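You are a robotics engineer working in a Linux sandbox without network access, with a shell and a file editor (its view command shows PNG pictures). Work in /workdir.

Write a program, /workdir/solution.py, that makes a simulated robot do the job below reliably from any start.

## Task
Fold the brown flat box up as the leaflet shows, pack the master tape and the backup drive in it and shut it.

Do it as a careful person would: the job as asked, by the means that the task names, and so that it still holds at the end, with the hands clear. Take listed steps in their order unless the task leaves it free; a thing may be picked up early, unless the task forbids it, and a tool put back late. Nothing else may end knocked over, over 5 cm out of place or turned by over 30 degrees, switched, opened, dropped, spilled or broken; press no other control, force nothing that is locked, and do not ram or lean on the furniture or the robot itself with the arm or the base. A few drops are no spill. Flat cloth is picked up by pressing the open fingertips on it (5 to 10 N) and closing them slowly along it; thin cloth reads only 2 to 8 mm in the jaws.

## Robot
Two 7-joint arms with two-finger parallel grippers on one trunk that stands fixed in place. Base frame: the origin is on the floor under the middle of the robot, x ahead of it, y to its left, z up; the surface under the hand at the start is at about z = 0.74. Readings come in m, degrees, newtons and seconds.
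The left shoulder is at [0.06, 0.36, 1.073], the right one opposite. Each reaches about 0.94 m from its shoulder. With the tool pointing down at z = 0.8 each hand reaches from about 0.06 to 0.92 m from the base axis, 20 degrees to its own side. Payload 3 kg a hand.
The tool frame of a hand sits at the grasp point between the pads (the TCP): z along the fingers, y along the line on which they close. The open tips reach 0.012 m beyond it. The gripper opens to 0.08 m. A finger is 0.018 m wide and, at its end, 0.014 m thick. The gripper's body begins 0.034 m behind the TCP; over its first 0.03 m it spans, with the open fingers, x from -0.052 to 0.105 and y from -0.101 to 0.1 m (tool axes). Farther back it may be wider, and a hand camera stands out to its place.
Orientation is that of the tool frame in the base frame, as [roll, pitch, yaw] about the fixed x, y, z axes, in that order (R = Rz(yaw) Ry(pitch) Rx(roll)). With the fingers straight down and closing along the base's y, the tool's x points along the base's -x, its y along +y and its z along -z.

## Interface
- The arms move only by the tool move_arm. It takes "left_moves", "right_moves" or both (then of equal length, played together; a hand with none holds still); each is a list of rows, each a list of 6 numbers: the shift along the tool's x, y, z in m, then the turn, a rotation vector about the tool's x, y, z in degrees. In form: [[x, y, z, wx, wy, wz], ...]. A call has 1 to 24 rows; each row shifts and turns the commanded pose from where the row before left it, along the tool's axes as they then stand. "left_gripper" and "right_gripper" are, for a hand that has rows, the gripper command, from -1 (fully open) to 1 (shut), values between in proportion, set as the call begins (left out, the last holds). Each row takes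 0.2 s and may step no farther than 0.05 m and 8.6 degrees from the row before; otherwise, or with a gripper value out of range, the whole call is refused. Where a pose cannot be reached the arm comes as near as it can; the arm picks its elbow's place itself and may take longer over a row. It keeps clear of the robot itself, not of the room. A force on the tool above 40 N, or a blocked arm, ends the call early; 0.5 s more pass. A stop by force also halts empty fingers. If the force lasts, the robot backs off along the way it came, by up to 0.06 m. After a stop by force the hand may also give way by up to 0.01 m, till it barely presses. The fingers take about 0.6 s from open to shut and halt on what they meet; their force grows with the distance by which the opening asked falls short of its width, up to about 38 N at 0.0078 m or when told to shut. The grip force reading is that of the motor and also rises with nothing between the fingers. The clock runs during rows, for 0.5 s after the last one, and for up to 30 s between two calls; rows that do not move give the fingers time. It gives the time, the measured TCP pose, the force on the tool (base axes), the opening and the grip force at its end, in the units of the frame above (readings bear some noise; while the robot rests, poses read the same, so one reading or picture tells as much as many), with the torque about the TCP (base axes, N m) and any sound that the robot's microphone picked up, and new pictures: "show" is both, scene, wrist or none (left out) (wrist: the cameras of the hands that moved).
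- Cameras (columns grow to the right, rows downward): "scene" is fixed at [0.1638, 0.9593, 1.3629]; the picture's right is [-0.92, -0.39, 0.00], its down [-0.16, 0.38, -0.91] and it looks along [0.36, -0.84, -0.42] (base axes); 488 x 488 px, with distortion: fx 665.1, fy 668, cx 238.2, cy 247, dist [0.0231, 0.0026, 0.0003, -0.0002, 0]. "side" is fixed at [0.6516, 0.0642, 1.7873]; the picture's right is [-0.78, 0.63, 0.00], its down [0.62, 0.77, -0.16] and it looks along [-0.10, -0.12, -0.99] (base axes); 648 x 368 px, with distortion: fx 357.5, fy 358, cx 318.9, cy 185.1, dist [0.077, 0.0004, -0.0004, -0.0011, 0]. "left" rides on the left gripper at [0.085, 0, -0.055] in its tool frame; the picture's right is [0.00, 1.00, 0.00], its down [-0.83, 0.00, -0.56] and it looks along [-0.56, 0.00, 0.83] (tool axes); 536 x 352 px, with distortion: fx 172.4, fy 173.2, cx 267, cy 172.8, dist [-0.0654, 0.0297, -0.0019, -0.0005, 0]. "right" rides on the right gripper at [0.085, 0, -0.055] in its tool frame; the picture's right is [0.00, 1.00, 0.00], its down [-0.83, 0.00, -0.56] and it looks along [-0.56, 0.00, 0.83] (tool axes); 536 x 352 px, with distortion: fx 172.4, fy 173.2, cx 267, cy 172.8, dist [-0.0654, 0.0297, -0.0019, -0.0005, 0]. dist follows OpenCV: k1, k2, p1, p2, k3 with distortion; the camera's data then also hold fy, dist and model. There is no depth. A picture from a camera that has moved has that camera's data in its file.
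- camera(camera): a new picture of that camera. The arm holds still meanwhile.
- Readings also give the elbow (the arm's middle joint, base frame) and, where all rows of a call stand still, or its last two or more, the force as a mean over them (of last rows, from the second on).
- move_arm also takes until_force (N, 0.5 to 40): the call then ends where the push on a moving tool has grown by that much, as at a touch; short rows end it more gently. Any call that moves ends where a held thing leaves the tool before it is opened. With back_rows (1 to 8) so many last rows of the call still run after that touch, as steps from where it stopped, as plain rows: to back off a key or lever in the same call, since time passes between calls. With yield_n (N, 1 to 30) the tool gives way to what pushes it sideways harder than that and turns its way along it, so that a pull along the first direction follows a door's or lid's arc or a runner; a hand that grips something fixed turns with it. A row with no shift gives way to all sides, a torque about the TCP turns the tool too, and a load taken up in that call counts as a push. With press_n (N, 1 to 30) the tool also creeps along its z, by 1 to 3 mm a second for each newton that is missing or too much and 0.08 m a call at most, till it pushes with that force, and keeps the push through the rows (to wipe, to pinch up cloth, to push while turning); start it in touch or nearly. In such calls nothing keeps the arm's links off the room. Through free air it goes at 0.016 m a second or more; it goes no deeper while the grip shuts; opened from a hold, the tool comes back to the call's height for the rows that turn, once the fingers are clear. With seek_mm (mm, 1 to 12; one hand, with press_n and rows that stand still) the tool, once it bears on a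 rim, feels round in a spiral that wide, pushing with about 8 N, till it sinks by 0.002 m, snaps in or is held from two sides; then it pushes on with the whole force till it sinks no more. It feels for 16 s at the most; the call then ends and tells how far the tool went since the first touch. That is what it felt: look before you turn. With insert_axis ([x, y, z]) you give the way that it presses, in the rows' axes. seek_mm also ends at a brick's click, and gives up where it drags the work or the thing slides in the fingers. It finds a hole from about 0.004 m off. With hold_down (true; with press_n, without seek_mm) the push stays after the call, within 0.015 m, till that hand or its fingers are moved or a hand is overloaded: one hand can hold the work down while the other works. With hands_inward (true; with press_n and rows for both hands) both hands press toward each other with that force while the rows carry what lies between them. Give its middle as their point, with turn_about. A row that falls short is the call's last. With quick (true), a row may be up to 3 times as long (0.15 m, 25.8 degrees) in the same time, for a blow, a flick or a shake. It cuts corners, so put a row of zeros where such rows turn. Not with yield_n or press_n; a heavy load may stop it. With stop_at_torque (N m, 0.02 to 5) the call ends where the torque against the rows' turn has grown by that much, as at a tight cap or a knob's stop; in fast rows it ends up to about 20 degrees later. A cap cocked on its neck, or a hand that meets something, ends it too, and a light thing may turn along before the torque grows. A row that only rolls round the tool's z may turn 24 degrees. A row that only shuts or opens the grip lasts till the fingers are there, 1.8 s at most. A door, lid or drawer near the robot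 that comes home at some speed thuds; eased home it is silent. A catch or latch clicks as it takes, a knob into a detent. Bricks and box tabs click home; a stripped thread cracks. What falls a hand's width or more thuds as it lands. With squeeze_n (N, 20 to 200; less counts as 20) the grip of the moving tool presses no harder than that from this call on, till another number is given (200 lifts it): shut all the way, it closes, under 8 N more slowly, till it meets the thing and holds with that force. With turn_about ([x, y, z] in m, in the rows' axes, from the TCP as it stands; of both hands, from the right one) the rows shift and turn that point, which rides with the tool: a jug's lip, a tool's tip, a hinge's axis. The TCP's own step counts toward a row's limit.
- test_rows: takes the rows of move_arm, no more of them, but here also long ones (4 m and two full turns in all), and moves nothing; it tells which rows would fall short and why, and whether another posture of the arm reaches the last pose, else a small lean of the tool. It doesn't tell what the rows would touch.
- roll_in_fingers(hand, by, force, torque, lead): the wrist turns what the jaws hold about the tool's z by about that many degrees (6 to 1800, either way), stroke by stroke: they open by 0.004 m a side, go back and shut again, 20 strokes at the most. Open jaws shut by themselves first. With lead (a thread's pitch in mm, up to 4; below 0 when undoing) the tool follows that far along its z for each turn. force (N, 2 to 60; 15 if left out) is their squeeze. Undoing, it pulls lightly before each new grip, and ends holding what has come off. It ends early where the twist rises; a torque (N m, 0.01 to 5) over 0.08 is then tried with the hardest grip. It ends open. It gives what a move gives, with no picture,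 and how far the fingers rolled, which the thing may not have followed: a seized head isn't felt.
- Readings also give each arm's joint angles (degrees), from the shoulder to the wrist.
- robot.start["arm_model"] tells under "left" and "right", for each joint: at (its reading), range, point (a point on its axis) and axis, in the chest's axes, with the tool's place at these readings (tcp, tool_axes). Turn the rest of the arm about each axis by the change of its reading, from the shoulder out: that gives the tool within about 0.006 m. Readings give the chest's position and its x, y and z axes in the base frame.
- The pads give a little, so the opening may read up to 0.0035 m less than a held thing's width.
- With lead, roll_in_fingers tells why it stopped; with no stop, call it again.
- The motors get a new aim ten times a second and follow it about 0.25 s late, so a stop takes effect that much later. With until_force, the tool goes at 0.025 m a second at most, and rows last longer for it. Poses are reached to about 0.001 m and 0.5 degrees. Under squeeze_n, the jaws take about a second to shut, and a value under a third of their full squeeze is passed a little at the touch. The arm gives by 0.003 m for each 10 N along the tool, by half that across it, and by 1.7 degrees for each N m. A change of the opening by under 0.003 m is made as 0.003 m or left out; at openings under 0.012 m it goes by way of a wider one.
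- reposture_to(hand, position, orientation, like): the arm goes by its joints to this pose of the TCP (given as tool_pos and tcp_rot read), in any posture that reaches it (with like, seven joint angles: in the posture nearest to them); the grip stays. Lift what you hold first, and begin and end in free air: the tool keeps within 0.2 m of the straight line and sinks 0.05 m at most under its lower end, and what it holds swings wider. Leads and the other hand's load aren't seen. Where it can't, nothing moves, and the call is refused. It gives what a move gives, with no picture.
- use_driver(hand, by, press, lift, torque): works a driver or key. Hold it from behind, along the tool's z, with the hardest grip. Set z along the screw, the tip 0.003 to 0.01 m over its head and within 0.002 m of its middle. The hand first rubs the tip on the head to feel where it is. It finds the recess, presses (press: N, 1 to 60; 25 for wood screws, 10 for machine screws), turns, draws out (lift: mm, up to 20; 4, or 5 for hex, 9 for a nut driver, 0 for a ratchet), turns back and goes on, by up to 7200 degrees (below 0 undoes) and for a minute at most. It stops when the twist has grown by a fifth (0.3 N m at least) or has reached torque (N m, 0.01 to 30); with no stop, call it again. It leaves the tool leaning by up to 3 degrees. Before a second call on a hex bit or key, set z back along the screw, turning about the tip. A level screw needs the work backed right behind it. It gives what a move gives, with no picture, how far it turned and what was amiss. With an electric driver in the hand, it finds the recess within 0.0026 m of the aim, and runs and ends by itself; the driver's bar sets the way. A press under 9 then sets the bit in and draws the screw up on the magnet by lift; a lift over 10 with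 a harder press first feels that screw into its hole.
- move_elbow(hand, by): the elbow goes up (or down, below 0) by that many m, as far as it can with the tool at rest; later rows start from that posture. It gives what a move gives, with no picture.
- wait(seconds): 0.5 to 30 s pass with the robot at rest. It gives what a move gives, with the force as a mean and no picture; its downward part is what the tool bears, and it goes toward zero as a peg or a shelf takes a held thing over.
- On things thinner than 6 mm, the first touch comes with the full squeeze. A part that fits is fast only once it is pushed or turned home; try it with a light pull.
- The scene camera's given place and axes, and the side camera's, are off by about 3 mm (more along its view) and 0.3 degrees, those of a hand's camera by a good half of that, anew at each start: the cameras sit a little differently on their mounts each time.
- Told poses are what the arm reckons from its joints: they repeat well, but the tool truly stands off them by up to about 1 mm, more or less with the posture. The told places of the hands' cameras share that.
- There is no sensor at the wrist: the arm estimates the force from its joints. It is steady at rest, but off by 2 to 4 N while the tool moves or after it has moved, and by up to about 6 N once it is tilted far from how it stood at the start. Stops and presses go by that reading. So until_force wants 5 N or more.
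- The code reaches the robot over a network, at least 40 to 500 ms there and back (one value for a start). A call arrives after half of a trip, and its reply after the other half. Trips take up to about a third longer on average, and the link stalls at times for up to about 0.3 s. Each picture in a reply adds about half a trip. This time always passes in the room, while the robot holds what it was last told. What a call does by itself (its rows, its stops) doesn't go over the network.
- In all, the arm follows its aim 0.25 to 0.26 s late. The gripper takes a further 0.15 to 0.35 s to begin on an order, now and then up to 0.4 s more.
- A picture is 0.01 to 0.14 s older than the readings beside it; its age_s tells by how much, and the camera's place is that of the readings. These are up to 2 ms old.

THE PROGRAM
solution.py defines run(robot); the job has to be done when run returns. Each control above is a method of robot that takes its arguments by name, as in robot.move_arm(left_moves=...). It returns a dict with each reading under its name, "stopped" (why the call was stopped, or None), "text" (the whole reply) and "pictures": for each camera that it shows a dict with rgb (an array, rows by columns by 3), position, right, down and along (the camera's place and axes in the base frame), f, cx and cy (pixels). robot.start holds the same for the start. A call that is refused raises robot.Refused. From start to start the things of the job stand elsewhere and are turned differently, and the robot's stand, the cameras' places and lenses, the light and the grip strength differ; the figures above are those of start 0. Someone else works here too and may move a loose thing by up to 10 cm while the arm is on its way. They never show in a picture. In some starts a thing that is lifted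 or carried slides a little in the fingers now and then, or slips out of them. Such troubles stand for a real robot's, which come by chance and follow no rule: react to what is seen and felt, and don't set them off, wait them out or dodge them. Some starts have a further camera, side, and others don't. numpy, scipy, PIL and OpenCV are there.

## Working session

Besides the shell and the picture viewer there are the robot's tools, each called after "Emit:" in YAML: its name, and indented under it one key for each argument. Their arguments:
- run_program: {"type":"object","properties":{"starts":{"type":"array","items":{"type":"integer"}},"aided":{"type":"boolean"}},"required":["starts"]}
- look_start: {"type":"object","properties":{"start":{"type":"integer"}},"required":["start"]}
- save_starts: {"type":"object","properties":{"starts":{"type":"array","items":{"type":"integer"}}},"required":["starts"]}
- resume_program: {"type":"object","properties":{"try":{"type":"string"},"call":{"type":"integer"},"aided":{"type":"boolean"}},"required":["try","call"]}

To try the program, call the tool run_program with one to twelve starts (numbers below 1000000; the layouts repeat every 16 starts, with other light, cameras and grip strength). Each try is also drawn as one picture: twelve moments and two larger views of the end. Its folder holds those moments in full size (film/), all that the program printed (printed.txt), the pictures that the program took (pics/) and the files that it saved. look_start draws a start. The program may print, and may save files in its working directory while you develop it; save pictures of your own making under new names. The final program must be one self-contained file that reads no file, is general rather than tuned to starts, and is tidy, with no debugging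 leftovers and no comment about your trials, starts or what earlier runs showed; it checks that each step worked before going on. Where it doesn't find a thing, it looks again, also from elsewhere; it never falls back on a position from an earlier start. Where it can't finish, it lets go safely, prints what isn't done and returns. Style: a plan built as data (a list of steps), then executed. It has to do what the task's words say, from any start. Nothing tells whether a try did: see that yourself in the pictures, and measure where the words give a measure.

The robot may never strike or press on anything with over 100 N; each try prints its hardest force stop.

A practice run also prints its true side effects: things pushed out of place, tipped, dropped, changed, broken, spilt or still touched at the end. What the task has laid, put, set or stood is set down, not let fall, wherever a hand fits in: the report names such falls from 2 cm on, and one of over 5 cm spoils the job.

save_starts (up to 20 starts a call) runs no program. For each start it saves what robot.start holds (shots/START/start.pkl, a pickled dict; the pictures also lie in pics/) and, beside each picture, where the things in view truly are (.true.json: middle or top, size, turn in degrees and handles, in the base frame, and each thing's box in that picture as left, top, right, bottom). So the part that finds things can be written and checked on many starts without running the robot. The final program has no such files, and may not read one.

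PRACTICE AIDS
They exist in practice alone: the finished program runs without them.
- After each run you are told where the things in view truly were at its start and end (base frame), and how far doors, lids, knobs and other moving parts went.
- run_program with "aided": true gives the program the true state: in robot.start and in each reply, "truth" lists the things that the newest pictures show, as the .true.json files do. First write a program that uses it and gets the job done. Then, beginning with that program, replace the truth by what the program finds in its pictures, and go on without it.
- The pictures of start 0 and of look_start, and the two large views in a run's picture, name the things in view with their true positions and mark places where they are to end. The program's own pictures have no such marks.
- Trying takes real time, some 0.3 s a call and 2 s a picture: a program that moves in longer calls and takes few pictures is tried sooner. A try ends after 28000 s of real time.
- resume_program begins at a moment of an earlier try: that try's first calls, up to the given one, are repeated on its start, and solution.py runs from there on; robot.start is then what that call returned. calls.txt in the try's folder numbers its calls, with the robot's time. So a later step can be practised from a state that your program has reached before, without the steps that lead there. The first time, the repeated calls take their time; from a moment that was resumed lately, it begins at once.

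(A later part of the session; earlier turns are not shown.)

Emit:
run_program:
  starts: [9,1,3]
  aided: true

```text
start 9: the program ran to its end; ended at 211 s after 86 calls; force stops 0; side effects: backup drive was let fall 3 cm into its place; picture: runs/097_start9/film.png
truly, at the start (base frame, m): brown flat box middle [0.508, -0.149, 0.741], turned 153.0 degrees; master tape middle [0.33, 0.054, 0.748], turned -43.0 degrees; brown flat box inside top [0.507, -0.15, 0.743], turned 153.0 degrees; backup drive middle [0.626, 0.068, 0.749], turned 83.0 degrees; brown flat box left back ear middle [0.56, -0.285, 0.741], turned to 0.0 degrees (shut 90.0, open 0.0); green strip knob middle [0.528, 0.23, 0.749], turned -45.0 degrees; white strip knob middle [0.528, 0.178, 0.749], turned -65.0 degrees; brown flat box back wall middle [0.463, -0.237, 0.741], turned to -0.0 degrees (shut 90.0, open 0.0); brown flat box left lid wing middle [0.507, -0.367, 0.741], turned to 0.0 degrees (shut 90.0, open 0.0); yellow key cap middle [0.528, 0.126, 0.747], turned -78.0 degrees; brown flat box left side middle [0.604, -0.198, 0.741], turned to 0.0 degrees (shut 90.0, open 0.0); red key cap middle [0.468, 0.23, 0.747], turned -78.0 degrees; orange fader cap middle [0.468, 0.178, 0.748], turned -105.0 degrees; brown flat box lid middle [0.421, -0.319, 0.741], turned to 0.0 degrees (shut 90.0, open 0.0); brown strip knob middle [0.468, 0.126, 0.749], turned -80.0 degrees; brown strip knob middle [0.408, 0.23, 0.749], turned -125.0 degrees
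truly, at the end (base frame, m): brown flat box middle [0.518, -0.099, 0.742], turned 153.0 degrees; master tape middle [0.33, 0.16, 0.748], turned 0.0 degrees; brown flat box inside top [0.517, -0.1, 0.743], turned 153.0 degrees; backup drive middle [0.719, 0.137, 0.749], turned 151.0 degrees; brown flat box left lid wing middle [0.517, -0.316, 0.742], turned to 0.0 degrees (shut 90.0, open 0.0); brown flat box lid middle [0.43, -0.269, 0.742], turned to -0.0 degrees (shut 90.0, open 0.0); brown flat box lid flap middle [0.39, -0.348, 0.741], turned to 0.0 degrees (shut 90.0, open 0.0); red key cap middle [0.468, 0.23, 0.747], turned -78.0 degrees; green strip knob middle [0.528, 0.23, 0.749], turned -45.0 degrees; brown strip knob middle [0.408, 0.23, 0.749], turned -125.0 degrees; channel strip plinth middle [0.463, 0.49, 0.782], turned -90.0 degrees; channel strip hood middle [0.583, 0.49, 0.765], turned -90.0 degrees; brown flat box left back ear middle [0.569, -0.235, 0.742], turned to 0.2 degrees (shut 90.0, open 0.0); orange fader cap middle [0.468, 0.178, 0.748], turned -105.0 degrees; white strip knob middle [0.528, 0.178, 0.749], turned -65.0 degrees; brown flat box back wall middle [0.473, -0.186, 0.742], turned to 0.0 degrees (shut 90.0, open 0.0)
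truly, parts that move: brown flat box left back ear turns from 90 (shut) to 0 (open) degrees: 0 at the start, 0 to 0.2 on the way, 0.2 at the end; brown flat box back wall turns from 90 (shut) to 0 (open) degrees: -0 at the start, -0 to 0.1 on the way, 0 at the end; brown flat box left lid wing turns from 90 (shut) to 0 (open) degrees: 0 at the start, 0 to 0 on the way, 0 at the end; brown flat box left side turns from 90 (shut) to 0 (open) degrees: 0 at the start, 0 to 0.1 on the way, 0.1 at the end; brown flat box lid turns from 90 (shut) to 0 (open) degrees: 0 at the start, -0.1 to 0 on the way, -0 at the end; brown flat box right back ear turns from 90 (shut) to 0 (open) degrees: 0 at the start, 0 to 0.1 on the way, 0.1 at the end; brown flat box lid flap turns from 90 (shut) to 0 (open) degrees: 0 at the start, 0 to 0 on the way, 0 at the end; brown flat box right lid wing turns from 90 (shut) to 0 (open) degrees: 0 at the start, 0 to 0 on the way, 0 at the end
  the left hand stopped in row 22 (left hand): the held thing left the tool; the
  the blank cannot be reached from two sides
  the blank cannot be reached from two sides
  the blank cannot be reached from two sides
  the blank cannot be reached from two sides
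not done: feel the table with the right hand

start 1: the program ran to its end; ended at 374 s after 212 calls; force stops 1, the hardest at 40 N; side effects: none; picture: runs/097_start1/film.png
truly, at the start (base frame, m): brown flat box middle [0.517, -0.051, 0.741], turned -124.0 degrees; master tape middle [0.708, 0.113, 0.748], turned 129.0 degrees; brown flat box inside top [0.519, -0.052, 0.743], turned -124.0 degrees; backup drive middle [0.48, 0.165, 0.749], turned -7.0 degrees; brown flat box right lid wing middle [0.622, -0.241, 0.741], turned to 0.0 degrees (shut 90.0, open 0.0); brown flat box right back ear middle [0.537, -0.195, 0.741], turned to 0.0 degrees (shut 90.0, open 0.0); brown flat box lid middle [0.675, -0.159, 0.741], turned to 0.0 degrees (shut 90.0, open 0.0); brown flat box back wall middle [0.598, -0.106, 0.741], turned to -0.0 degrees (shut 90.0, open 0.0); brown flat box right side middle [0.456, -0.14, 0.741], turned to 0.0 degrees (shut 90.0, open 0.0); brown flat box lid flap middle [0.748, -0.208, 0.741], turned to 0.0 degrees (shut 90.0, open 0.0); green strip knob middle [0.528, 0.33, 0.749], turned -45.0 degrees; white strip knob middle [0.528, 0.278, 0.749], turned -65.0 degrees; red key cap middle [0.468, 0.33, 0.747], turned -78.0 degrees; yellow key cap middle [0.528, 0.226, 0.747], turned -78.0 degrees; orange fader cap middle [0.468, 0.278, 0.748], turned -105.0 degrees; brown flat box left lid wing middle [0.733, -0.079, 0.741], turned to 0.0 degrees (shut 90.0, open 0.0)
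truly, at the end (base frame, m): brown flat box middle [0.419, -0.053, 0.741], turned -88.0 degrees; master tape middle [0.7, 0.228, 0.748], turned 90.0 degrees; brown flat box inside top [0.42, -0.053, 0.743], turned -88.0 degrees; backup drive middle [0.341, 0.539, 0.749], turned 150.0 degrees; brown flat box right side middle [0.421, -0.141, 0.763], turned to 88.2 degrees (shut 90.0, open 0.0); brown flat box left side middle [0.416, 0.034, 0.763], turned to 88.6 degrees (shut 90.0, open 0.0); brown flat box back wall middle [0.517, -0.05, 0.742], turned to 0.1 degrees (shut 90.0, open 0.0); brown flat box right back ear middle [0.514, -0.153, 0.762], turned to -39.8 degrees (shut 90.0, open 0.0); brown flat box left back ear middle [0.507, 0.052, 0.762], turned to -40.3 degrees (shut 90.0, open 0.0); brown flat box front wall middle [0.32, -0.057, 0.742], turned to 0.1 degrees (shut 90.0, open 0.0); brown flat box right front ear middle [0.328, -0.161, 0.762], turned to -39.8 degrees (shut 90.0, open 0.0); brown flat box left front ear middle [0.321, 0.048, 0.763], turned to -40.2 degrees (shut 90.0, open 0.0); brown flat box wall top middle [0.295, -0.057, 0.742], turned to 0.0 degrees (shut 90.0, open 0.0); brown flat box lid middle [0.61, -0.047, 0.742], turned to -0.1 degrees (shut 90.0, open 0.0); brown flat box inner wall middle [0.271, -0.058, 0.742], turned to -0.0 degrees (shut 90.0, open 0.0); brown flat box right lid wing middle [0.616, -0.145, 0.742], turned to 0.0 degrees (shut 90.0, open 0.0)
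truly, parts that move: brown flat box right lid wing turns from 90 (shut) to 0 (open) degrees: 0 at the start, 0 to 0 on the way, 0 at the end; brown flat box right back ear turns from 90 (shut) to 0 (open) degrees: 0 at the start, -78.9 to 0.3 on the way, -39.8 at the end; brown flat box lid turns from 90 (shut) to 0 (open) degrees: 0 at the start, -0.1 to 0 on the way, -0.1 at the end; brown flat box back wall turns from 90 (shut) to 0 (open) degrees: -0 at the start, -0 to 0.2 on the way, 0.1 at the end; brown flat box right side turns from 90 (shut) to 0 (open) degrees: 0 at the start, -0.1 to 161.6 on the way, 88.2 at the end; brown flat box lid flap turns from 90 (shut) to 0 (open) degrees: 0 at the start, 0 to 0 on the way, 0 at the end; brown flat box left lid wing turns from 90 (shut) to 0 (open) degrees: 0 at the start, 0 to 0 on the way, 0 at the end; brown flat box left back ear turns from 90 (shut) to 0 (open) degrees: 0 at the start, -78.8 to 0.2 on the way, -40.3 at the end
  the right hand stopped in row 4 (right hand): the force on the tool passed its
the box is done

start 3: the program ran to its end; ended at 165 s after 76 calls; force stops 4, the hardest at 46 N; side effects: none; picture: runs/097_start3/film.png
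truly, at the start (base frame, m): brown flat box middle [0.509, -0.211, 0.741], turned -103.0 degrees; master tape middle [0.421, 0.037, 0.748], turned -40.0 degrees; brown flat box inside top [0.511, -0.212, 0.743], turned -103.0 degrees; backup drive middle [0.578, 0.004, 0.749], turned -110.0 degrees; brown strip knob middle [0.468, 0.126, 0.749], turned -80.0 degrees; yellow key cap middle [0.528, 0.126, 0.747], turned -78.0 degrees; orange fader cap middle [0.468, 0.178, 0.748], turned -105.0 degrees; white strip knob middle [0.528, 0.178, 0.749], turned -65.0 degrees; purple strip knob middle [0.408, 0.178, 0.749], turned -110.0 degrees; red key cap middle [0.468, 0.23, 0.747], turned -78.0 degrees; green strip knob middle [0.528, 0.23, 0.749], turned -45.0 degrees; brown strip knob middle [0.408, 0.23, 0.749], turned -125.0 degrees; brown flat box right side middle [0.486, -0.317, 0.741], turned to 0.0 degrees (shut 90.0, open 0.0); brown flat box right back ear middle [0.581, -0.338, 0.741], turned to 0.0 degrees (shut 90.0, open 0.0); brown flat box left front ear middle [0.435, -0.084, 0.741], turned to -0.0 degrees (shut 90.0, open 0.0); brown flat box left side middle [0.533, -0.106, 0.741], turned to 0.0 degrees (shut 90.0, open 0.0)
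truly, at the end (base frame, m): brown flat box middle [0.51, -0.211, 0.742], turned -103.0 degrees; master tape middle [0.421, 0.037, 0.748], turned -40.0 degrees; brown flat box inside top [0.512, -0.212, 0.743], turned -103.0 degrees; backup drive middle [0.61, 0.067, 0.749], turned -90.0 degrees; brown flat box right side middle [0.486, -0.317, 0.742], turned to 0.0 degrees (shut 90.0, open 0.0); red key cap middle [0.468, 0.23, 0.747], turned -78.0 degrees; green strip knob middle [0.528, 0.23, 0.749], turned -45.0 degrees; brown flat box right back ear middle [0.581, -0.338, 0.742], turned to 0.0 degrees (shut 90.0, open 0.0); brown flat box right front ear middle [0.388, -0.295, 0.742], turned to 0.0 degrees (shut 90.0, open 0.0); channel strip plinth middle [0.463, 0.49, 0.782], turned -90.0 degrees; brown strip knob middle [0.408, 0.23, 0.749], turned -125.0 degrees; channel strip hood middle [0.583, 0.49, 0.765], turned -90.0 degrees; orange fader cap middle [0.468, 0.178, 0.748], turned -105.0 degrees; white strip knob middle [0.528, 0.178, 0.749], turned -65.0 degrees; purple strip knob middle [0.408, 0.178, 0.749], turned -110.0 degrees; brown flat box front wall middle [0.414, -0.19, 0.742], turned to 0.0 degrees (shut 90.0, open 0.0)
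truly, parts that move: brown flat box right side turns from 90 (shut) to 0 (open) degrees: 0 at the start, 0 to 0 on the way, 0 at the end; brown flat box right back ear turns from 90 (shut) to 0 (open) degrees: 0 at the start, 0 to 0 on the way, 0 at the end; brown flat box left front ear turns from 90 (shut) to 0 (open) degrees: -0 at the start, -0 to -0 on the way, 0 at the end; brown flat box left side turns from 90 (shut) to 0 (open) degrees: 0 at the start, 0 to 0 on the way, 0 at the end; brown flat box right front ear turns from 90 (shut) to 0 (open) degrees: -0 at the start, -0 to -0 on the way, 0 at the end; brown flat box back wall turns from 90 (shut) to 0 (open) degrees: -0 at the start, -0 to -0 on the way, -0 at the end; brown flat box right lid wing turns from 90 (shut) to 0 (open) degrees: 0 at the start, 0 to 0 on the way, 0 at the end; brown flat box front wall turns from 90 (shut) to 0 (open) degrees: -0 at the start, -0 to -0 on the way, 0 at the end
  the left hand stopped in row 14 (right hand): the force on the tool passed its
  the left hand stopped in row 12 (left hand): the force on the tool passed its 
  the left hand stopped in row 12 (right hand): the force on the tool passed its
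  the left hand stopped in row 12 (left hand): the force on the tool passed its 
not done: feel the table with the left hand
```

```bash
cd /workdir; ./L | grep -v -e '->.* OK' -e 'see .* 4 '
```

```text
== runs/097_start1
0 ## look over the table [0s]
10 room edge 260 wall -768
10 ## choose where to fold [19s]
10 place [515.6 -51.2 -124.1] [-5 -9 99 81.8] -> [510 -50 -90] [27.8 23.8 99 99 ] [24 24 24 24 24]
10 ## move the master tape out of the way [19s]
14 see master 1 [706 113 -50] q0.81 err [-2.2 0.5 0.7] 
25 see master 1 [700 229 -90] q0.86 err [-0.4 1.5 -0.3] 
25 ## move the backup drive out of the way [52s]
29 see backup 1 [482 165 -8] q0.87 err [2.1 -0.3 -0.5] 
42 see backup 1 [339 539 150] q0.84 err [-2.1 -0.2 -0.1] 
42 ## feel the table with the right hand [86s]
42 place [515.6 -51.2 -124.1] [-5 -9 99 81.8] -> [510 -50 -90] [27.8 23.8 99 99 ] [24 24 24 24]
46 see box 1 [515 -50 -124] q0.82 err [-2.2 1.2 -0.4] 
56 see box 1 [467 -9 -125] q0.90 err [1.5 2.6 0.2] 
56 place [467.5 -9.4 -124.8] [42.9 38.9 99 80.3] -> [470 -10 -90] [52.6 63 99 99 ] [53 53 53 59]
58 see box 1 [464 -12 -125] q0.84 err [-1.8 0.4 -0 ] 
69 see box 1 [429 -19 -125] q0.90 err [2.4 2.9 0.3] 
69 place [429.4 -19.1 -124.7] [36.6 32.6 99 80.6] -> [430 -20 -90] [59 55 99 99] [55 55 55 55]
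73 see box 1 [427 -17 -125] q0.86 err [-0 4.7 0.3] 
94 see box 1 [417 -50 -89] q0.86 err [-0.7 2.3 -0.5] 
99 see box 1 [418 -53 -88] q0.78 err [0.2 -1.2 -0.5] 
105 ## feel the table with the left hand [188s]
110 see box 1 [416 -54 -89] q0.80 err [-2 -1.7 -0.6] 
116 ## calibrate the cameras [209s]
118 see box 1 [414 -54 -89] q0.80 err [-3.7 -1.8 -0.5] 
121 see box 1 [423 -52 -88] q0.77 err [5.4 -0.3 -0.5] 
127 see box 1 [416 -53 -88] q0.73 err [-1.7 -0.9 -0.4] 
130 see box 1 [420 -51 -88] q0.72 err [1.6 1.2 -0.4] 
131 mount [0.5 3.5 1.4 -1 0.3 0 0.8 -0.6 740.4] [1.2 0.7 2.6 0.1 0.6 0.1 0 0 740.4]
131 ## fold up the left side [234s]
135 see box 1 [417 -53 -89] q0.90 err [-1.2 -1.1 -0.5] 
157 see box 1 [418 -54 -88] q0.88 err [0.1 -0.5 -0.3] LS 90/89 
157 ## fold up the right side [279s]
164 see box 1 [417 -53 -88] q0.90 err [-0.7 1.1 -0.1] 
173 STOP in row 4 (right hand): the force on the tool passed its limit at 40 N (the readings are from after the stop); the commanded pose is now the me
173 ## the right hand stopped in row 4 (right hand): the force on the tool passed its limit at [304s]
185 see box 2 [415 -54 -88] q0.82 err [-2.6 -0.8 -0.4] RS 0/0 
185 ## fold up the right side [326s]
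190 see box 1 [417 -52 -88] q0.89 err [-1 0.5 -0.2] 
212 see box 1 [417 -51 -88] q0.88 err [-1.6 1.6 -0 ] RS 88/88 
212 ## the box is done [373s]
212 real 417s
== runs/097_start3
0 ## look over the table [0s]
10 room edge 260 wall -860
10 ## choose where to fold [19s]
10 ## move the backup drive out of the way [19s]
14 see backup 1 [580 6 -110] q0.82 err [1.7 2.1 0.2] 
25 see backup 1 [610 65 -90] q0.82 err [0 -1.8 -0.3] 
25 ## feel the table with the right hand [52s]
30 see box 1 [506 -214 -103] q0.77 err [-3.2 -2.5 0.2] 
35 ## feel the table with the left hand [71s]
38 REFUSED reposture_to was refused: it found no way there; nothing moved
39 STOP in row 14 (right hand): the force on the tool passed its limit at 44 N (the readings are from after the stop) (hand on the other arm); the com
39 ## the left hand stopped in row 14 (right hand): the force on the tool passed its limit at [81s]
46 see box 2 [507 -215 -103] q0.75 err [-2.7 -3.8 0.1] 
46 ## feel the table with the left hand [93s]
48 REFUSED reposture_to was refused: it found no way there; nothing moved
49 STOP in row 12 (left hand): the force on the tool passed its limit at 46 N (the readings are from after the stop) (hand on the other arm); the comm
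49 ## the left hand stopped in row 12 (left hand): the force on the tool passed its limit at 4 [103s]
56 see box 2 [507 -214 -103] q0.75 err [-2.6 -3.5 0.1] 
56 ## feel the table with the left hand [115s]
58 REFUSED reposture_to was refused: it found no way there; nothing moved
59 STOP in row 12 (right hand): the force on the tool passed its limit at 44 N (the readings are from after the stop) (hand on the other arm); the com
59 ## the left hand stopped in row 12 (right hand): the force on the tool passed its limit at [124s]
65 see box 2 [507 -215 -103] q0.75 err [-2.7 -3.5 0.1] 
65 ## feel the table with the left hand [135s]
67 REFUSED reposture_to was refused: it found no way there; nothing moved
68 STOP in row 12 (left hand): the force on the tool passed its limit at 44 N (the readings are from after the stop) (hand on the other arm); the comm
68 ## the left hand stopped in row 12 (left hand): the force on the tool passed its limit at 4 [145s]
74 see box 2 [507 -214 -103] q0.75 err [-2.8 -3.4 0.1] 
76 ## not done: feel the table with the left hand [165s]
76 real 166s
== runs/097_start9
0 ## look over the table [0s]
10 room edge 260 wall -864
10 ## choose where to fold [21s]
10 place [507.4 -149.3 153 ] [69.4 67.7 99 -36 ] -> [510 -130 -90] [27 23 99 99] [23 23 23 23 20]
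10 ## move the master tape out of the way [21s]
14 see master 1 [330 54 -43] q0.95 err [0.2 0 -0 ] 
25 see master 1 [330 160 0] q0.93 err [0.4 -0 0 ] 
25 ## move the backup drive out of the way [58s]
29 see backup 1 [626 70 -98] q0.98 err [0.5 2.3 -0.5] 
35 STOP in row 22 (left hand): the held thing left the tool; the commanded pose is now the measured one
35 ## the left hand stopped in row 22 (left hand): the held thing left the tool; the commanded [80s]
44 see box 2 [506 -150 153] q0.83 err [-2.1 -1.1 0.1] 
44 ## feel the table with the right hand [97s]
44 place [505.9 -150.1 153.1] [70.2 67.7 99 -36.2] -> [510 -150 -90] [27 23 99 99] [23 23 23 23]
48 see box 1 [507 -151 153] q0.63 err [-1.4 -1.7 0.3] 
60 see box 1 [520 -102 153] q0.79 err [1.8 -2.8 -0.1] 
60 place [519.8 -101.8 152.9] [19 82.2 99 -35.8] -> [510 -100 -90] [27 23 99 99] [23 23 23 23]
60 ## the blank cannot be reached from two sides [131s]
66 see box 2 [515 -100 153] q0.82 err [-2.5 -0.9 -0 ] 
66 ## feel the table with the right hand [146s]
66 place [515.5 -99.9 153 ] [19.8 85.4 99 -35.9] -> [510 -100 -90] [27 23 99 99] [23 23 23 23]
66 ## the blank cannot be reached from two sides [146s]
72 see box 2 [515 -100 153] q0.82 err [-2.7 -1.5 -0 ] 
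72 ## feel the table with the right hand [165s]
72 place [515.3 -100.5 153 ] [19.8 85.4 99 -35.9] -> [510 -100 -90] [27 23 99 99] [23 23 23 23]
72 ## the blank cannot be reached from two sides [165s]
78 see box 2 [515 -100 153] q0.82 err [-2.6 -1.4 -0 ] 
78 ## feel the table with the right hand [183s]
78 place [515.4 -100.4 153 ] [19.8 85.4 99 -35.9] -> [510 -100 -90] [27 23 99 99] [23 23 23 23]
78 ## the blank cannot be reached from two sides [183s]
84 see box 2 [515 -100 153] q0.82 err [-2.6 -1.4 -0.1] 
86 ## not done: feel the table with the right hand [211s]
86 real 229s
```

```bash
cd /workdir/src; wc -l *.py; cat mk.py; cat 1_geo.py
```

```text
  233 1_geo.py
  202 2_see.py
  127 3_room.py
  194 4_arm.py
  262 5_job.py
  471 6_act.py
   89 7_plan.py
  111 dev.py
    9 mk.py
   15 tr.py
    9 tr2.py
   22 x.py
   23 y.py
 1767 total
#!/usr/bin/env python3
# mk.py [final] [KEY=VALUE ...]
import sys,glob,py_compile,os
os.chdir('/workdir/src'); open('../solution.py','w').write('raise SystemError("build failed")'); src=''.join(open(f).read() for f in sorted(glob.glob('[1-9]_*.py')))
if 'final' not in sys.argv:
    o=dict(CHEAT='0',SAVE='1',VERBOSE='0',LAST='99',NOFIX='0',RESUME='None',EXTRA=None); o.update(a.split('=',1) for a in sys.argv[1:])
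    if o['RESUME']!='None': o['RESUME']=repr(open(glob.glob('/workdir/runs/%s*/snap_%04d.pkl'%(o['RESUME'].split(':')[0],int(o['RESUME'].split(':')[1])))[0],'rb').read())
    ex=o.pop('EXTRA'); src+='\n'+''.join(f'{k} = {v}\n' for k,v in o.items())+open('dev.py').read()+(open(ex).read() if ex else '')
open('../solution.py','w').write(src); py_compile.compile('../solution.py',doraise=True); print(len(src.split('\n')),'lines')
"""Fold a flat mailer box, pack a master tape and a backup drive in it and shut it.

Lengths are in mm, angles in degrees, forces in N. Places are in the robot's axes, with heights counted
from the table. The box's frame has its origin under the middle of the base, x across the box and y
towards the lid.
"""
import itertools
import math
from collections import Counter, namedtuple
from contextlib import suppress

import cv2
import numpy as np
from scipy.optimize import least_squares
from scipy.spatial.transform import Rotation


class Trouble(Exception):
    """A move or a look did not go as planned."""


class Slipped(Trouble):
    """What the jaws held has left them."""


# ---------------------------------------------------------------------------------------- geometry

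UP = np.array([0.0, 0.0, 1.0])
TIP = (0, 0, 12)      # tool frame: the middle of the finger ends
TOE = (-9, 0, 12)     # their edge on the far side from the camera
HEEL = (9, 0, 12)     # their edge on the camera's side


def vec(*values):
    return np.array(values, float)


def sin(angle):
    return np.sin(np.radians(angle))


def cos(angle):
    return np.cos(np.radians(angle))


def heading(angle):
    return vec(cos(angle), sin(angle), 0)


def wrap(angle):
    return (angle + 180) % 360 - 180


def unit(v):
    return v / np.maximum(np.linalg.norm(v, axis=-1, keepdims=True), 1e-9)


def rotation(rotvec):
    return Rotation.from_rotvec(rotvec, degrees=True).as_matrix()


def tool_axes(facing, lean=(0, 0)):
    """Fingers down, the camera on the side `facing`, the wrist leaning towards +x and +y by `lean`."""
    return rotation([-lean[1], lean[0], 0]) @ rotation(UP * facing) @ np.diag([1.0, -1, -1])


def tool_angles(axes, middle):
    """The inverse of tool_axes, as [facing, lean x, lean y], with facing within 180 of `middle`."""
    up = -axes[:, 2]
    lean = unit(up[:2]) * math.degrees(math.atan2(math.hypot(up[0], up[1]), up[2]))
    x = rotation([lean[1], -lean[0], 0]) @ axes[:, 0]
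    return vec(middle + wrap(math.degrees(math.atan2(x[1], x[0])) - middle), *lean)


Pose = namedtuple('Pose', 'p axes')


def stance(point, facing, lean=(0, 0), at=TIP):
    """The pose of the tool that puts its point `at` on `point`."""
    axes = tool_axes(facing, lean[:2])
    return Pose(vec(*point) - axes @ at, axes)


def raised(pose, z):
    return Pose(vec(pose.p[0], pose.p[1], z), pose.axes)


class Frame:
    """A place on the table. Called with a pose in its own axes, it gives that pose in the robot's."""

    def __init__(self, x, y, yaw, z=0):
        self.origin, self.axes = vec(x, y, z), rotation(UP * yaw)

    def __call__(self, pose):
        return Pose(self.origin + self.axes @ pose.p, self.axes @ pose.axes)

    def local(self, pose):
        return Pose(self.axes.T @ (pose.p - self.origin), self.axes.T @ pose.axes)


# ------------------------------------------------------------------------------------------ things

# A panel leaves its parent in the direction `out`, at a crease that lies `hinge` from the origin in
# that direction. Its outline is convex and is given as it lies in the flat blank.
Panel = namedtuple('Panel', 'parent out hinge outline')


def both_sides(*half):
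    return list(half) + [(-x, y) for x, y in reversed(half)]


def box_panels():
    panels = {
        'base': Panel(None, 0, 0, both_sides((86.5, -76.5), (86.5, 76.5))),
        'front wall': Panel('base', -90, 76.5, both_sides((86, -119), (86, -76.5))),
        'wall top': Panel('front wall', -90, 119, both_sides((83, -126), (83, -119))),
        'inner wall': Panel('wall top', -90, 126, both_sides((80.5, -167.5), (82.5, -126))),
        'back wall': Panel('base', 90, 76.5, both_sides((86, 76.5), (86, 119.5))),
        'lid': Panel('back wall', 90, 119.5, both_sides((82.3, 119.5), (82.3, 262.5))),
        'flap': Panel('lid', 90, 262.5, both_sides((77, 262.5), (66, 296.5))),
    }
    side = [(86.5, -73), (129.5, -73), (129.5, 73), (86.5, 73)]
    front_ear = [(89, -73), (89, -128), (117, -128), (127, -109), (127, -73)]
    back_ear = [(89, 73), (127, 73), (127, 103), (118, 122), (89, 122)]
    wing = [(82.3, 123), (92, 127), (100, 135), (116, 161), (116, 245), (82.3, 257)]
    for name, sign, out in (('left', -1, 180), ('right', 1, 0)):
        panels[f'{name} side'] = Panel('base', out, 86.5, np.multiply(side, (sign, 1)))
        panels[f'{name} front ear'] = Panel(f'{name} side', -90, 73, np.multiply(front_ear, (sign, 1)))
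        panels[f'{name} back ear'] = Panel(f'{name} side', 90, 73, np.multiply(back_ear, (sign, 1)))
        panels[f'{name} wing'] = Panel('lid', out, 82.3, np.multiply(wing, (sign, 1)))
    return panels


PANELS = box_panels()

# Colours are log(red / green), log(blue / green) and log brightness, less those of the table.
TABLE, CARD = vec(0, 0, 0), vec(0.31, -0.165, 0.05)
ORANGE, BLUE, LABEL = vec(0.74, -0.45, -0.1), vec(0.02, 0.2, -0.3), vec(0.12, 0.1, 0.5)
SHADED_CARD, GREY = vec(0.45, -0.28, -0.7), vec(0.15, 0.03, -0.3)
COLOURS = np.array([TABLE, CARD, SHADED_CARD, ORANGE, BLUE, LABEL, GREY])

Goods = namedtuple('Goods', 'length width height colour')
GOODS = {'master tape': Goods(80, 56, 17, BLUE), 'backup drive': Goods(100, 50, 18, ORANGE)}


class Thing:
    """A tree of flat panels. Its state is a dict of x, y, yaw, z and the angle of each crease."""

    def __init__(self, name, panels, thickness, colour, shows):
        self.name, self.panels, self.thickness, self.colour = name, panels, thickness, colour
        self.shows = vec(*shows)  # how much each of COLOURS speaks for this thing
        self.names = list(panels)
        self.state = dict.fromkeys(['x', 'y', 'yaw', 'z'] + self.names[1:], 0.0)
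        self.corners, faces, samples = [], [], []
        for index, panel in enumerate(panels.values()):
            ring = np.c_[panel.outline, np.zeros(len(panel.outline))]
            self.corners.append(np.r_[ring, ring + UP * thickness])
            planes = [(*UP, thickness), (*-UP, 0)]
            for a, b in zip(ring, np.roll(ring, -1, 0)):
                normal = unit(np.cross(b - a, UP))
                normal *= np.sign(normal @ (a - ring.mean(0)))
                planes.append((*normal, normal @ a))
                count = max(1, round(np.linalg.norm(b - a) / 6))
                samples += [(index, *(a + (b - a) * (i + 0.5) / count + UP * z), *unit(b - a))
                            for i in range(count) for z in (0, thickness)]
            faces.append(planes + planes[:1] * (8 - len(planes)))
        self.faces, samples = np.array(faces), np.array(samples)
        self.owner, self.points, self.tangents = samples[:, 0].astype(int), samples[:, 1:4], samples[:, 4:]

    @property
    def place(self):
        return vec(self.state['x'], self.state['y'], self.state['yaw'])

    @property
    def frame(self):
        return Frame(*self.place, self.state['z'])

    def placed(self, state):
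        """The axes and the shift that take each panel from the flat blank to where it is."""
        frame = Frame(state['x'], state['y'], state['yaw'], state['z'])
        moves = [(frame.axes, frame.origin)]
        for name in self.names[1:]:
            panel = self.panels[name]
            axes, shift = moves[self.names.index(panel.parent)]
            fold = rotation(heading(panel.out - 90) * state[name])
            hinge = heading(panel.out) * panel.hinge + UP * self.thickness / 2
            moves.append((axes @ fold, shift + axes @ (hinge - fold @ hinge)))
        return np.array([m[0] for m in moves]), np.array([m[1] for m in moves])

    def rim(self, state, which=slice(None)):
        """Points along the edges of the panels, and the direction of the edge at each."""
        axes, shifts = (a[self.owner[which]] for a in self.placed(state))
        return (np.einsum('nij,nj->ni', axes, self.points[which]) + shifts,
                np.einsum('nij,nj->ni', axes, self.tangents[which]))

    def hulls(self, state):
        return [corners @ axes.T + shift for corners, axes, shift in zip(self.corners, *self.placed(state))]

    def hanging_on(self, creases):
        """For each panel, whether one of these creases moves it."""
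        moved = set(creases)
        for name, panel in self.panels.items():
            if panel.parent in moved:
                moved.add(name)
        return np.array([name in moved for name in self.names])

    def cast(self, state, eye, rays, ground):
        """How far each ray gets, and the colour that it should show."""
        axes, shifts = self.placed(state)
        normals = np.einsum('pij,pfj->pfi', axes, self.faces[..., :3])
        gaps = self.faces[..., 3] + np.einsum('pfi,pi->pf', normals, shifts - eye)
        slopes = (rays @ normals.reshape(-1, 3).T + 1e-12).reshape(len(rays), *gaps.shape)
        reach = gaps / slopes
        entries = np.where(slopes < 0, reach, -np.inf)
        depth = entries.max(2)
        depth[(depth < 0) | (depth > np.where(slopes > 0, reach, np.inf).min(2))] = np.inf
        ray, panel = np.arange(len(rays)), depth.argmin(1)
        face, depth = entries[ray, panel].argmax(1), depth[ray, panel]
        light = np.where(face < 2, 0.45 + 0.55 * np.clip(normals[panel, face, 2], 0, 1), 0.6)
        return depth, np.where(np.isfinite(depth)[:, None], self.colour + np.outer(np.log(light), UP), ground)


def new_box():
    return Thing('box', PANELS, 3, CARD, (0, 1, 1, 0.5, 0.3, 0.3, 0.2))


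def new_goods(name):
    length, width, height, colour = GOODS[name]
    top = Panel(None, 0, 0, both_sides((length / 2, -width / 2), (length / 2, width / 2)))
    shows = (0, 0, 0.3, 1, 0, 0.5, 0.3) if colour is ORANGE else (0, 0, 0, 0, 1, 0.8, 0.4)
    return Thing(name, {'body': top}, height, colour, shows)
```

```bash
cd /workdir/src; cat 3_room.py 4_arm.py
```

```text
# ---------------------------------------------------------------------------------------- the room

LEFT, RIGHT = 'left', 'right'
OTHER = {LEFT: RIGHT, RIGHT: LEFT}
SIDE = {LEFT: -1, RIGHT: 1}         # the box's x on the side of each hand
FACING = {LEFT: 85, RIGHT: 255}     # the middle of the facings that each wrist can turn to
HAND_BALLS = np.array([(0, -47, 4, 11), (0, 47, 4, 11), (0, -78, -62, 30), (0, 78, -62, 30), (92, 0, -67, 20),
                       (-38, 0, -65, 20), (0, 0, -150, 55), (0, 0, -210, 75)])  # x, y, z and radius
LOW = 28            # things up to this height are low
HOVER = 130         # a hand travels this high over the box,
ALOFT = 310         # and this high over everything


def distances(taken):
    """The distance of each cell from the taken ones, negative inside them."""
    outside, inside = (cv2.distanceTransform(m.astype(np.uint8), cv2.DIST_L2, 5) for m in (~taken, taken))
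    return np.clip(outside - inside, -200, 200) * CELL


def footprint(hulls, margin=0):
    cells = np.zeros(GRID.shape[:2], np.uint8)
    for hull in hulls:
        fill_hull(cells, (hull[:, 1::-1] - CORNER[::-1]) / CELL)
    return distances(cells > 0) <= margin


class Needs:
    """The room that some work takes, in the frame of the thing that is worked on.

    `stances` are pairs of a hand and a pose, `outline` is the thing's own extent and `feet` are the
    points that need the table under them.
    """

    def __init__(self, stances=(), outline=(), feet=()):
        self.stances, self.feet = list(stances), np.reshape(feet, (-1, 2))
        balls = [np.c_[pose.p + HAND_BALLS[:, :3] @ pose.axes.T, HAND_BALLS[:, 3]] for _, pose in stances]
        self.balls = np.concatenate(balls + [np.array([(x, y, 0, 5) for x, y in outline]).reshape(-1, 4)])


def outline(thing, angles):
    """Points round the thing as it is seen from above, in its own frame."""
    points = np.concatenate(thing.hulls({**angles, 'x': 0, 'y': 0, 'yaw': 0, 'z': 0}))
    ring = cv2.convexHull(points[:, :2].astype(np.float32))[:, 0]
    return np.concatenate([np.linspace(a, b, 1 + int(np.linalg.norm(b - a) / 30), endpoint=False)
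                           for a, b in zip(ring, np.roll(ring, -1, 0))])


class Room:
    """The table's edge and what stands on the table, carved out of several views."""

    def __init__(self, views, box, goods, shoulders):
        self.shoulders = shoulders
        free = np.zeros((2, *GRID.shape[:2]), bool)
        for view in views:
            clear = cv2.erode(np.uint8(view.bare), np.ones((3, 3)))
            blank = np.zeros_like(clear)
            for hull in box.hulls(box.state):
                fill_hull(blank, view.pixels(hull))
            for level, (height, image) in enumerate(((0, clear), (45, clear | cv2.dilate(blank, np.ones((5, 5)))))):
                free[level] |= view.sample(np.float32(image * ~view.blank), grid_at(height)) > 0.5
        table = GRID[cv2.erode(free[0].astype(np.uint8), np.ones((9, 9))) > 0]
        self.edge, self.wall = np.percentile(table, 0.3, axis=0) - 4 * CELL
        free[0] |= footprint(box.hulls(box.state), 8) | footprint([t.hulls(t.state)[0] for t in goods], 12)
        free[0] |= (GRID[..., 0] < self.edge + 12) & (GRID[..., 0] > 190) & (GRID[..., 1] > self.wall)
        self.fixed_low, self.fixed_tall = (cv2.morphologyEx(np.uint8(taken), cv2.MORPH_OPEN, np.ones((2, 2))) > 0
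                                           for taken in (~free[0], ~free[0] & ~free[1]))
        self.mind()

    def mind(self, low=False, tall=False):
        """From now on, keep clear of these cells too."""
        self.low, self.tall = distances(self.fixed_low | low | tall), distances(self.fixed_tall | tall)

    @staticmethod
    def read(cells, points):
        index = np.clip(np.round((points[..., :2] - CORNER) / CELL), 0, np.subtract(cells.shape, 1)).astype(int)
        return cells[index[..., 0], index[..., 1]]

    def margins(self, needs, places):
        """For each place (x, y, yaw), what is to spare: from low things, tall things, the edge, in reach."""
        c, s = cos(places[:, 2:]), sin(places[:, 2:])

        def spread(points):
            x, y = np.reshape(points, (-1, np.shape(points)[-1])).T[:2]
            return np.stack([places[:, :1] + c * x - s * y, places[:, 1:2] + s * x + c * y], -1)

        balls, bottom, radius = spread(needs.balls), needs.balls[:, 2] - needs.balls[:, 3], needs.balls[:, 3]
        reach = []
        for hand, pose in needs.stances:
            back = -pose.axes[:, 2]
            flange = pose.p + 207 * back
            arm = np.c_[spread(flange)[:, 0], np.full(len(places), flange[2])] - self.shoulders[hand]
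            axis = np.c_[spread(back)[:, 0] - places[:, :2], np.full(len(places), back[2])]
            span = np.linalg.norm(arm - 88 * unit(arm - axis * (arm * axis).sum(1)[:, None]), axis=1)
            facing = places[:, 2] + tool_angles(pose.axes, 0)[0]
            reach += [695 - span, span - 250, 2 * (150 - abs(wrap(facing - FACING[hand])))]
        kinds = ((self.read(self.low, balls) - radius - 8)[:, bottom < LOW], self.read(self.tall, balls) - radius - 12,
                 spread(needs.feet)[..., 0] - self.edge - 12, np.reshape(reach, (-1, len(places))).T)
        return np.stack([kind.min(1, initial=99) for kind in kinds], 1)

    def margin(self, needs, place):
        return self.margins(needs, np.array([place])).min()

    def places(self, yaws):
        return np.array(list(itertools.product(np.arange(self.edge - 30, 850, 10), range(-400, 560, 10), yaws)))

    def route(self, needs, start, goal, pivot=(0, 0, 0), care=(1, 1, 1, 1)):
        """The three legs of a way: straight to where there is room to turn, round `pivot`, straight to the goal."""
        goal = vec(goal[0], goal[1], start[2] + wrap(goal[2] - start[2]))
        yaws = np.linspace(start[2], goal[2], 13)
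        turning = np.array([(*(rotation(UP * start[2]) @ pivot - rotation(UP * yaw) @ pivot)[:2], yaw) for yaw in yaws])
        direct = (goal - turning[-1])[:2]
        spots = list((start[:2] + direct) / 2 + list(itertools.product(range(-160, 161, 32), repeat=2)))
        turning = turning + np.array([(x, y, 0) for x, y in [start[:2], direct] + spots])[:, None]
        legs = np.linspace(start, turning[:, 0], 8, axis=1), turning, np.linspace(turning[:, -1], goal, 8, axis=1)
        ways = np.concatenate(legs, 1)
        margins = self.margins(needs, ways.reshape(-1, 3)).reshape(len(ways), -1, 4)[:, 1:]
        steps = np.linalg.norm(np.diff(ways, axis=1) * (1, 1, 3), axis=2)
        costs = (steps * (1 + np.maximum(12 - margins, 0) ** 2 @ care / 30)).sum(1)
        costs[0] -= 30
        return [leg[costs.argmin()] for leg in legs]


def without_halts(legs):
    way = np.concatenate(legs)
    return way[np.linalg.norm(np.diff(way, axis=0, append=np.inf), axis=1) > 0.01]


# ---------------------------------------------------------------------------------------- the arms

TABLE_HEIGHT = 740


class Arm:
    """The joints of one arm, for choosing a posture with the elbow raised and a little outward."""

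    def __init__(self, start, name):
        model, chest = start['arm_model'][name], vec(*start['chest axes']).T
        origin = vec(*start['chest position']) - UP * TABLE_HEIGHT / 1000
        self.side, self.at = -SIDE[name], vec(*model['at'])
        self.least, self.most = vec(*model['range']).T + [[8], [-8]]
        self.least[1] = 8
        self.points = (vec(*model['point']) @ chest.T + origin) * 1000
        self.axes = unit(vec(*model['axis']) @ chest.T)
        self.tool = Pose((chest @ model['tcp'] + origin) * 1000, chest @ vec(*model['tool_axes']).T)

    def forward(self, joints):
        """The tool's pose and the places of the joints."""
        axes, shift, places = np.eye(3), np.zeros(3), []
        for turn, point in zip(rotation(self.axes * (joints - self.at)[:, None]), self.points):
            places.append(axes @ point + shift)
            axes, shift = axes @ turn, shift + axes @ (point - turn @ point)
        return Pose(axes @ self.tool.p + shift, axes @ self.tool.axes), places

    def swivel(self, places):
        """How far the elbow is swung outward from straight above the line from shoulder to wrist."""
        line, elbow = unit(places[5] - places[0]), places[3] - places[0]
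        sideways = unit(np.cross(UP, line))
        return self.side * math.degrees(math.atan2(elbow @ sideways, elbow @ np.cross(line, sideways)))

    def posture(self, pose, wall):
        def misses(joints):
            tool, places = self.forward(joints)
            turn = Rotation.from_matrix(tool.axes.T @ pose.axes).as_rotvec(degrees=True)
            return np.r_[tool.p - pose.p, 3 * turn, (self.swivel(places) - 42) / 10,
                         max(0, wall + 130 - places[3][1]) / 10]

        roll = self.side * (tool_angles(pose.axes, 180 - 90 * self.side)[0] - 180) + 40
        guess = np.clip(vec(20, 20, 20, 120, 0, 50, roll), self.least + 1, self.most - 1)
        return least_squares(misses, guess, bounds=(self.least, self.most), max_nfev=60).x


class Link:
    """The line to the robot, with its last reply and the clicks heard so far."""

    def __init__(self, robot):
        self.robot, self.last, self.clicks = robot, robot.start, 0

    def call(self, control, **arguments):
        try:
            reply = getattr(self.robot, control)(**arguments)
        except self.robot.Refused as refusal:
            raise Trouble(f'{control} was refused: {refusal}') from refusal
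        self.last = {**self.last, **reply}
        self.clicks += sum(line.count('click') for line in reply['text'].splitlines() if 'heard' in line)
        return reply


class Hand:
    """One hand, moved by poses in the robot's frame. `aim` is the pose that it was last sent to."""

    def __init__(self, link, name):
        self.link, self.name = link, name
        self.arm, self.lens = Arm(link.last, name), Lens()
        self.offset = UP * TABLE_HEIGHT  # what the arm's own reckoning adds to a place
        self.aim = self.pose
        self.astray = False  # whether a row fell short, so that the arm's own aim is not known

    def reading(self, key):
        return self.link.last[f'{self.name}_{key}']

    @property
    def pose(self):
        return Pose(vec(*self.reading('tool_pos')) * 1000 - self.offset,
                    Rotation.from_euler('xyz', self.reading('tcp_rot'), degrees=True).as_matrix())

    @property
    def opening(self):
        return self.reading('grip_width') * 1000

    def view(self):
        picture = self.link.call('camera', camera=self.name)['pictures'][self.name]
        picture = {**picture, 'position': vec(*picture['position']) * 1000 - self.offset}
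        return View(picture, self.lens, self.pose, self.opening)

    def correct(self, error):
        """Take account of the hand's places having been reckoned too great by this much."""
        self.offset = self.offset + error
        self.aim = Pose(self.aim.p - error, self.aim.axes)

    def send(self, rows, jaws=None, **options):
        """One call of move_arm; says whether it was stopped. Only a stop that was asked for is no trouble."""
        options[f'{self.name}_moves'] = rows
        if jaws is not None:
            options[f'{self.name}_gripper'] = float(np.clip(1 - jaws / 40, -1, 1))
        if 'press_n' in options:
            options['insert_axis'] = (-self.aim.axes[2]).tolist()
        reply = self.link.call('move_arm', **options)
        stopped, self.astray = reply['stopped'], self.astray or 'out of reach' in reply['text']
        if stopped or 'press_n' in options:
            self.aim = self.pose
        if stopped and 'until_force' not in options:
            raise (Slipped if 'left the tool' in stopped else Trouble)(f'the {self.name} hand {stopped}')
        return bool(stopped)

    def rows(self, poses, step=40, turn=7.5):
        """Rows of at most `step` and `turn` that lead through the poses."""
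        rows, at = [], self.aim
        for pose in poses:
            a, b = (np.r_[q.p, tool_angles(q.axes, FACING[self.name])] for q in (at, pose))
            count = max(np.linalg.norm((b - a)[:3]) / step, np.linalg.norm((b - a)[3:]) / turn)
            for value in np.linspace(a, b, max(1, math.ceil(count - 1e-6)) + 1)[1:]:
                to = Pose(value[:3], tool_axes(value[3], value[4:]))
                rows.append(np.r_[at.axes.T @ (to.p - at.p) / 1000,
                                  Rotation.from_matrix(at.axes.T @ to.axes).as_rotvec(degrees=True)].tolist())
                at = to
        return rows

    def go(self, *poses, step=40, turn=7.5, **options):
        """Pass through the poses; says whether the hand stopped at a touch."""
        rows = self.rows(poses, step, turn)
        for first in range(0, len(rows), 24):
            if self.send(rows[first:first + 24], **options):
                return True
        self.aim = self.pose if 'press_n' in options else poses[-1]
        if np.linalg.norm(self.pose.p - poses[-1].p) > 18:
            self.aim = self.pose
            raise Trouble(f'the {self.name} hand fell short')
        return False

    def move(self, *poses, **options):
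        """Go through free air, and make up for what the hand is off at the end."""
        if self.astray:
            self.aim, self.astray = self.pose, False
        self.go(*poses, **options)
        twist = Rotation.from_matrix(self.pose.axes.T @ self.aim.axes).magnitude()
        if np.linalg.norm(self.pose.p - self.aim.p) > 1.5 or math.degrees(twist) > 1:
            self.aim = self.pose
            self.go(poses[-1])

    def shift(self, by, **options):
        return self.go(Pose(self.aim.p + by, self.aim.axes), **options)

    def fly(self, pose, wall):
        """Go to the pose by the joints, so that the arm arrives in a known posture."""
        try:
            stopped = self.link.call(
                'reposture_to', hand=self.name, position=((pose.p + self.offset) / 1000).tolist(),
                orientation=Rotation.from_matrix(pose.axes).as_euler('xyz', degrees=True).tolist(),
                like=self.arm.posture(pose, wall).tolist())['stopped']
        except Trouble:
            return self.move(pose)
        self.aim = self.pose if stopped else pose
        if stopped:
            raise Trouble(f'the {self.name} hand {stopped}')

    def stay(self, rows, jaws=None, **options):
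        self.send([[0] * 6] * rows, jaws, **options)

    def open(self, width):
        """Bring the empty jaws to this width."""
        for _ in range(4):
            if abs(self.opening - width) < 3:
                return
            self.stay(2, width, squeeze_n=200)
        if abs(self.opening - width) >= 3:
            raise Trouble(f'the {self.name} jaws are held up')

    def grasp(self, squeeze):
        """Shut the jaws until they stand still, and give their opening."""
        self.stay(3, 0, squeeze_n=squeeze)
        for _ in range(4):
            before = self.opening
            self.stay(1)
            if before - self.opening < 0.5:
                break
        return self.opening

    def touch(self, depth=16):
        """Sink until the hand meets something."""
        if not self.shift(-UP * depth, step=3, until_force=6):
            raise Trouble(f'the {self.name} hand met nothing')

    def bear(self, force):
        """Lean on what is under the hand with this force."""
        for _ in range(6):
            missing = force - self.reading('force')[2]
            if abs(missing) < 2:
                return
            self.shift(-UP * np.clip(missing / 3.3, -6, 6), step=2)
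```

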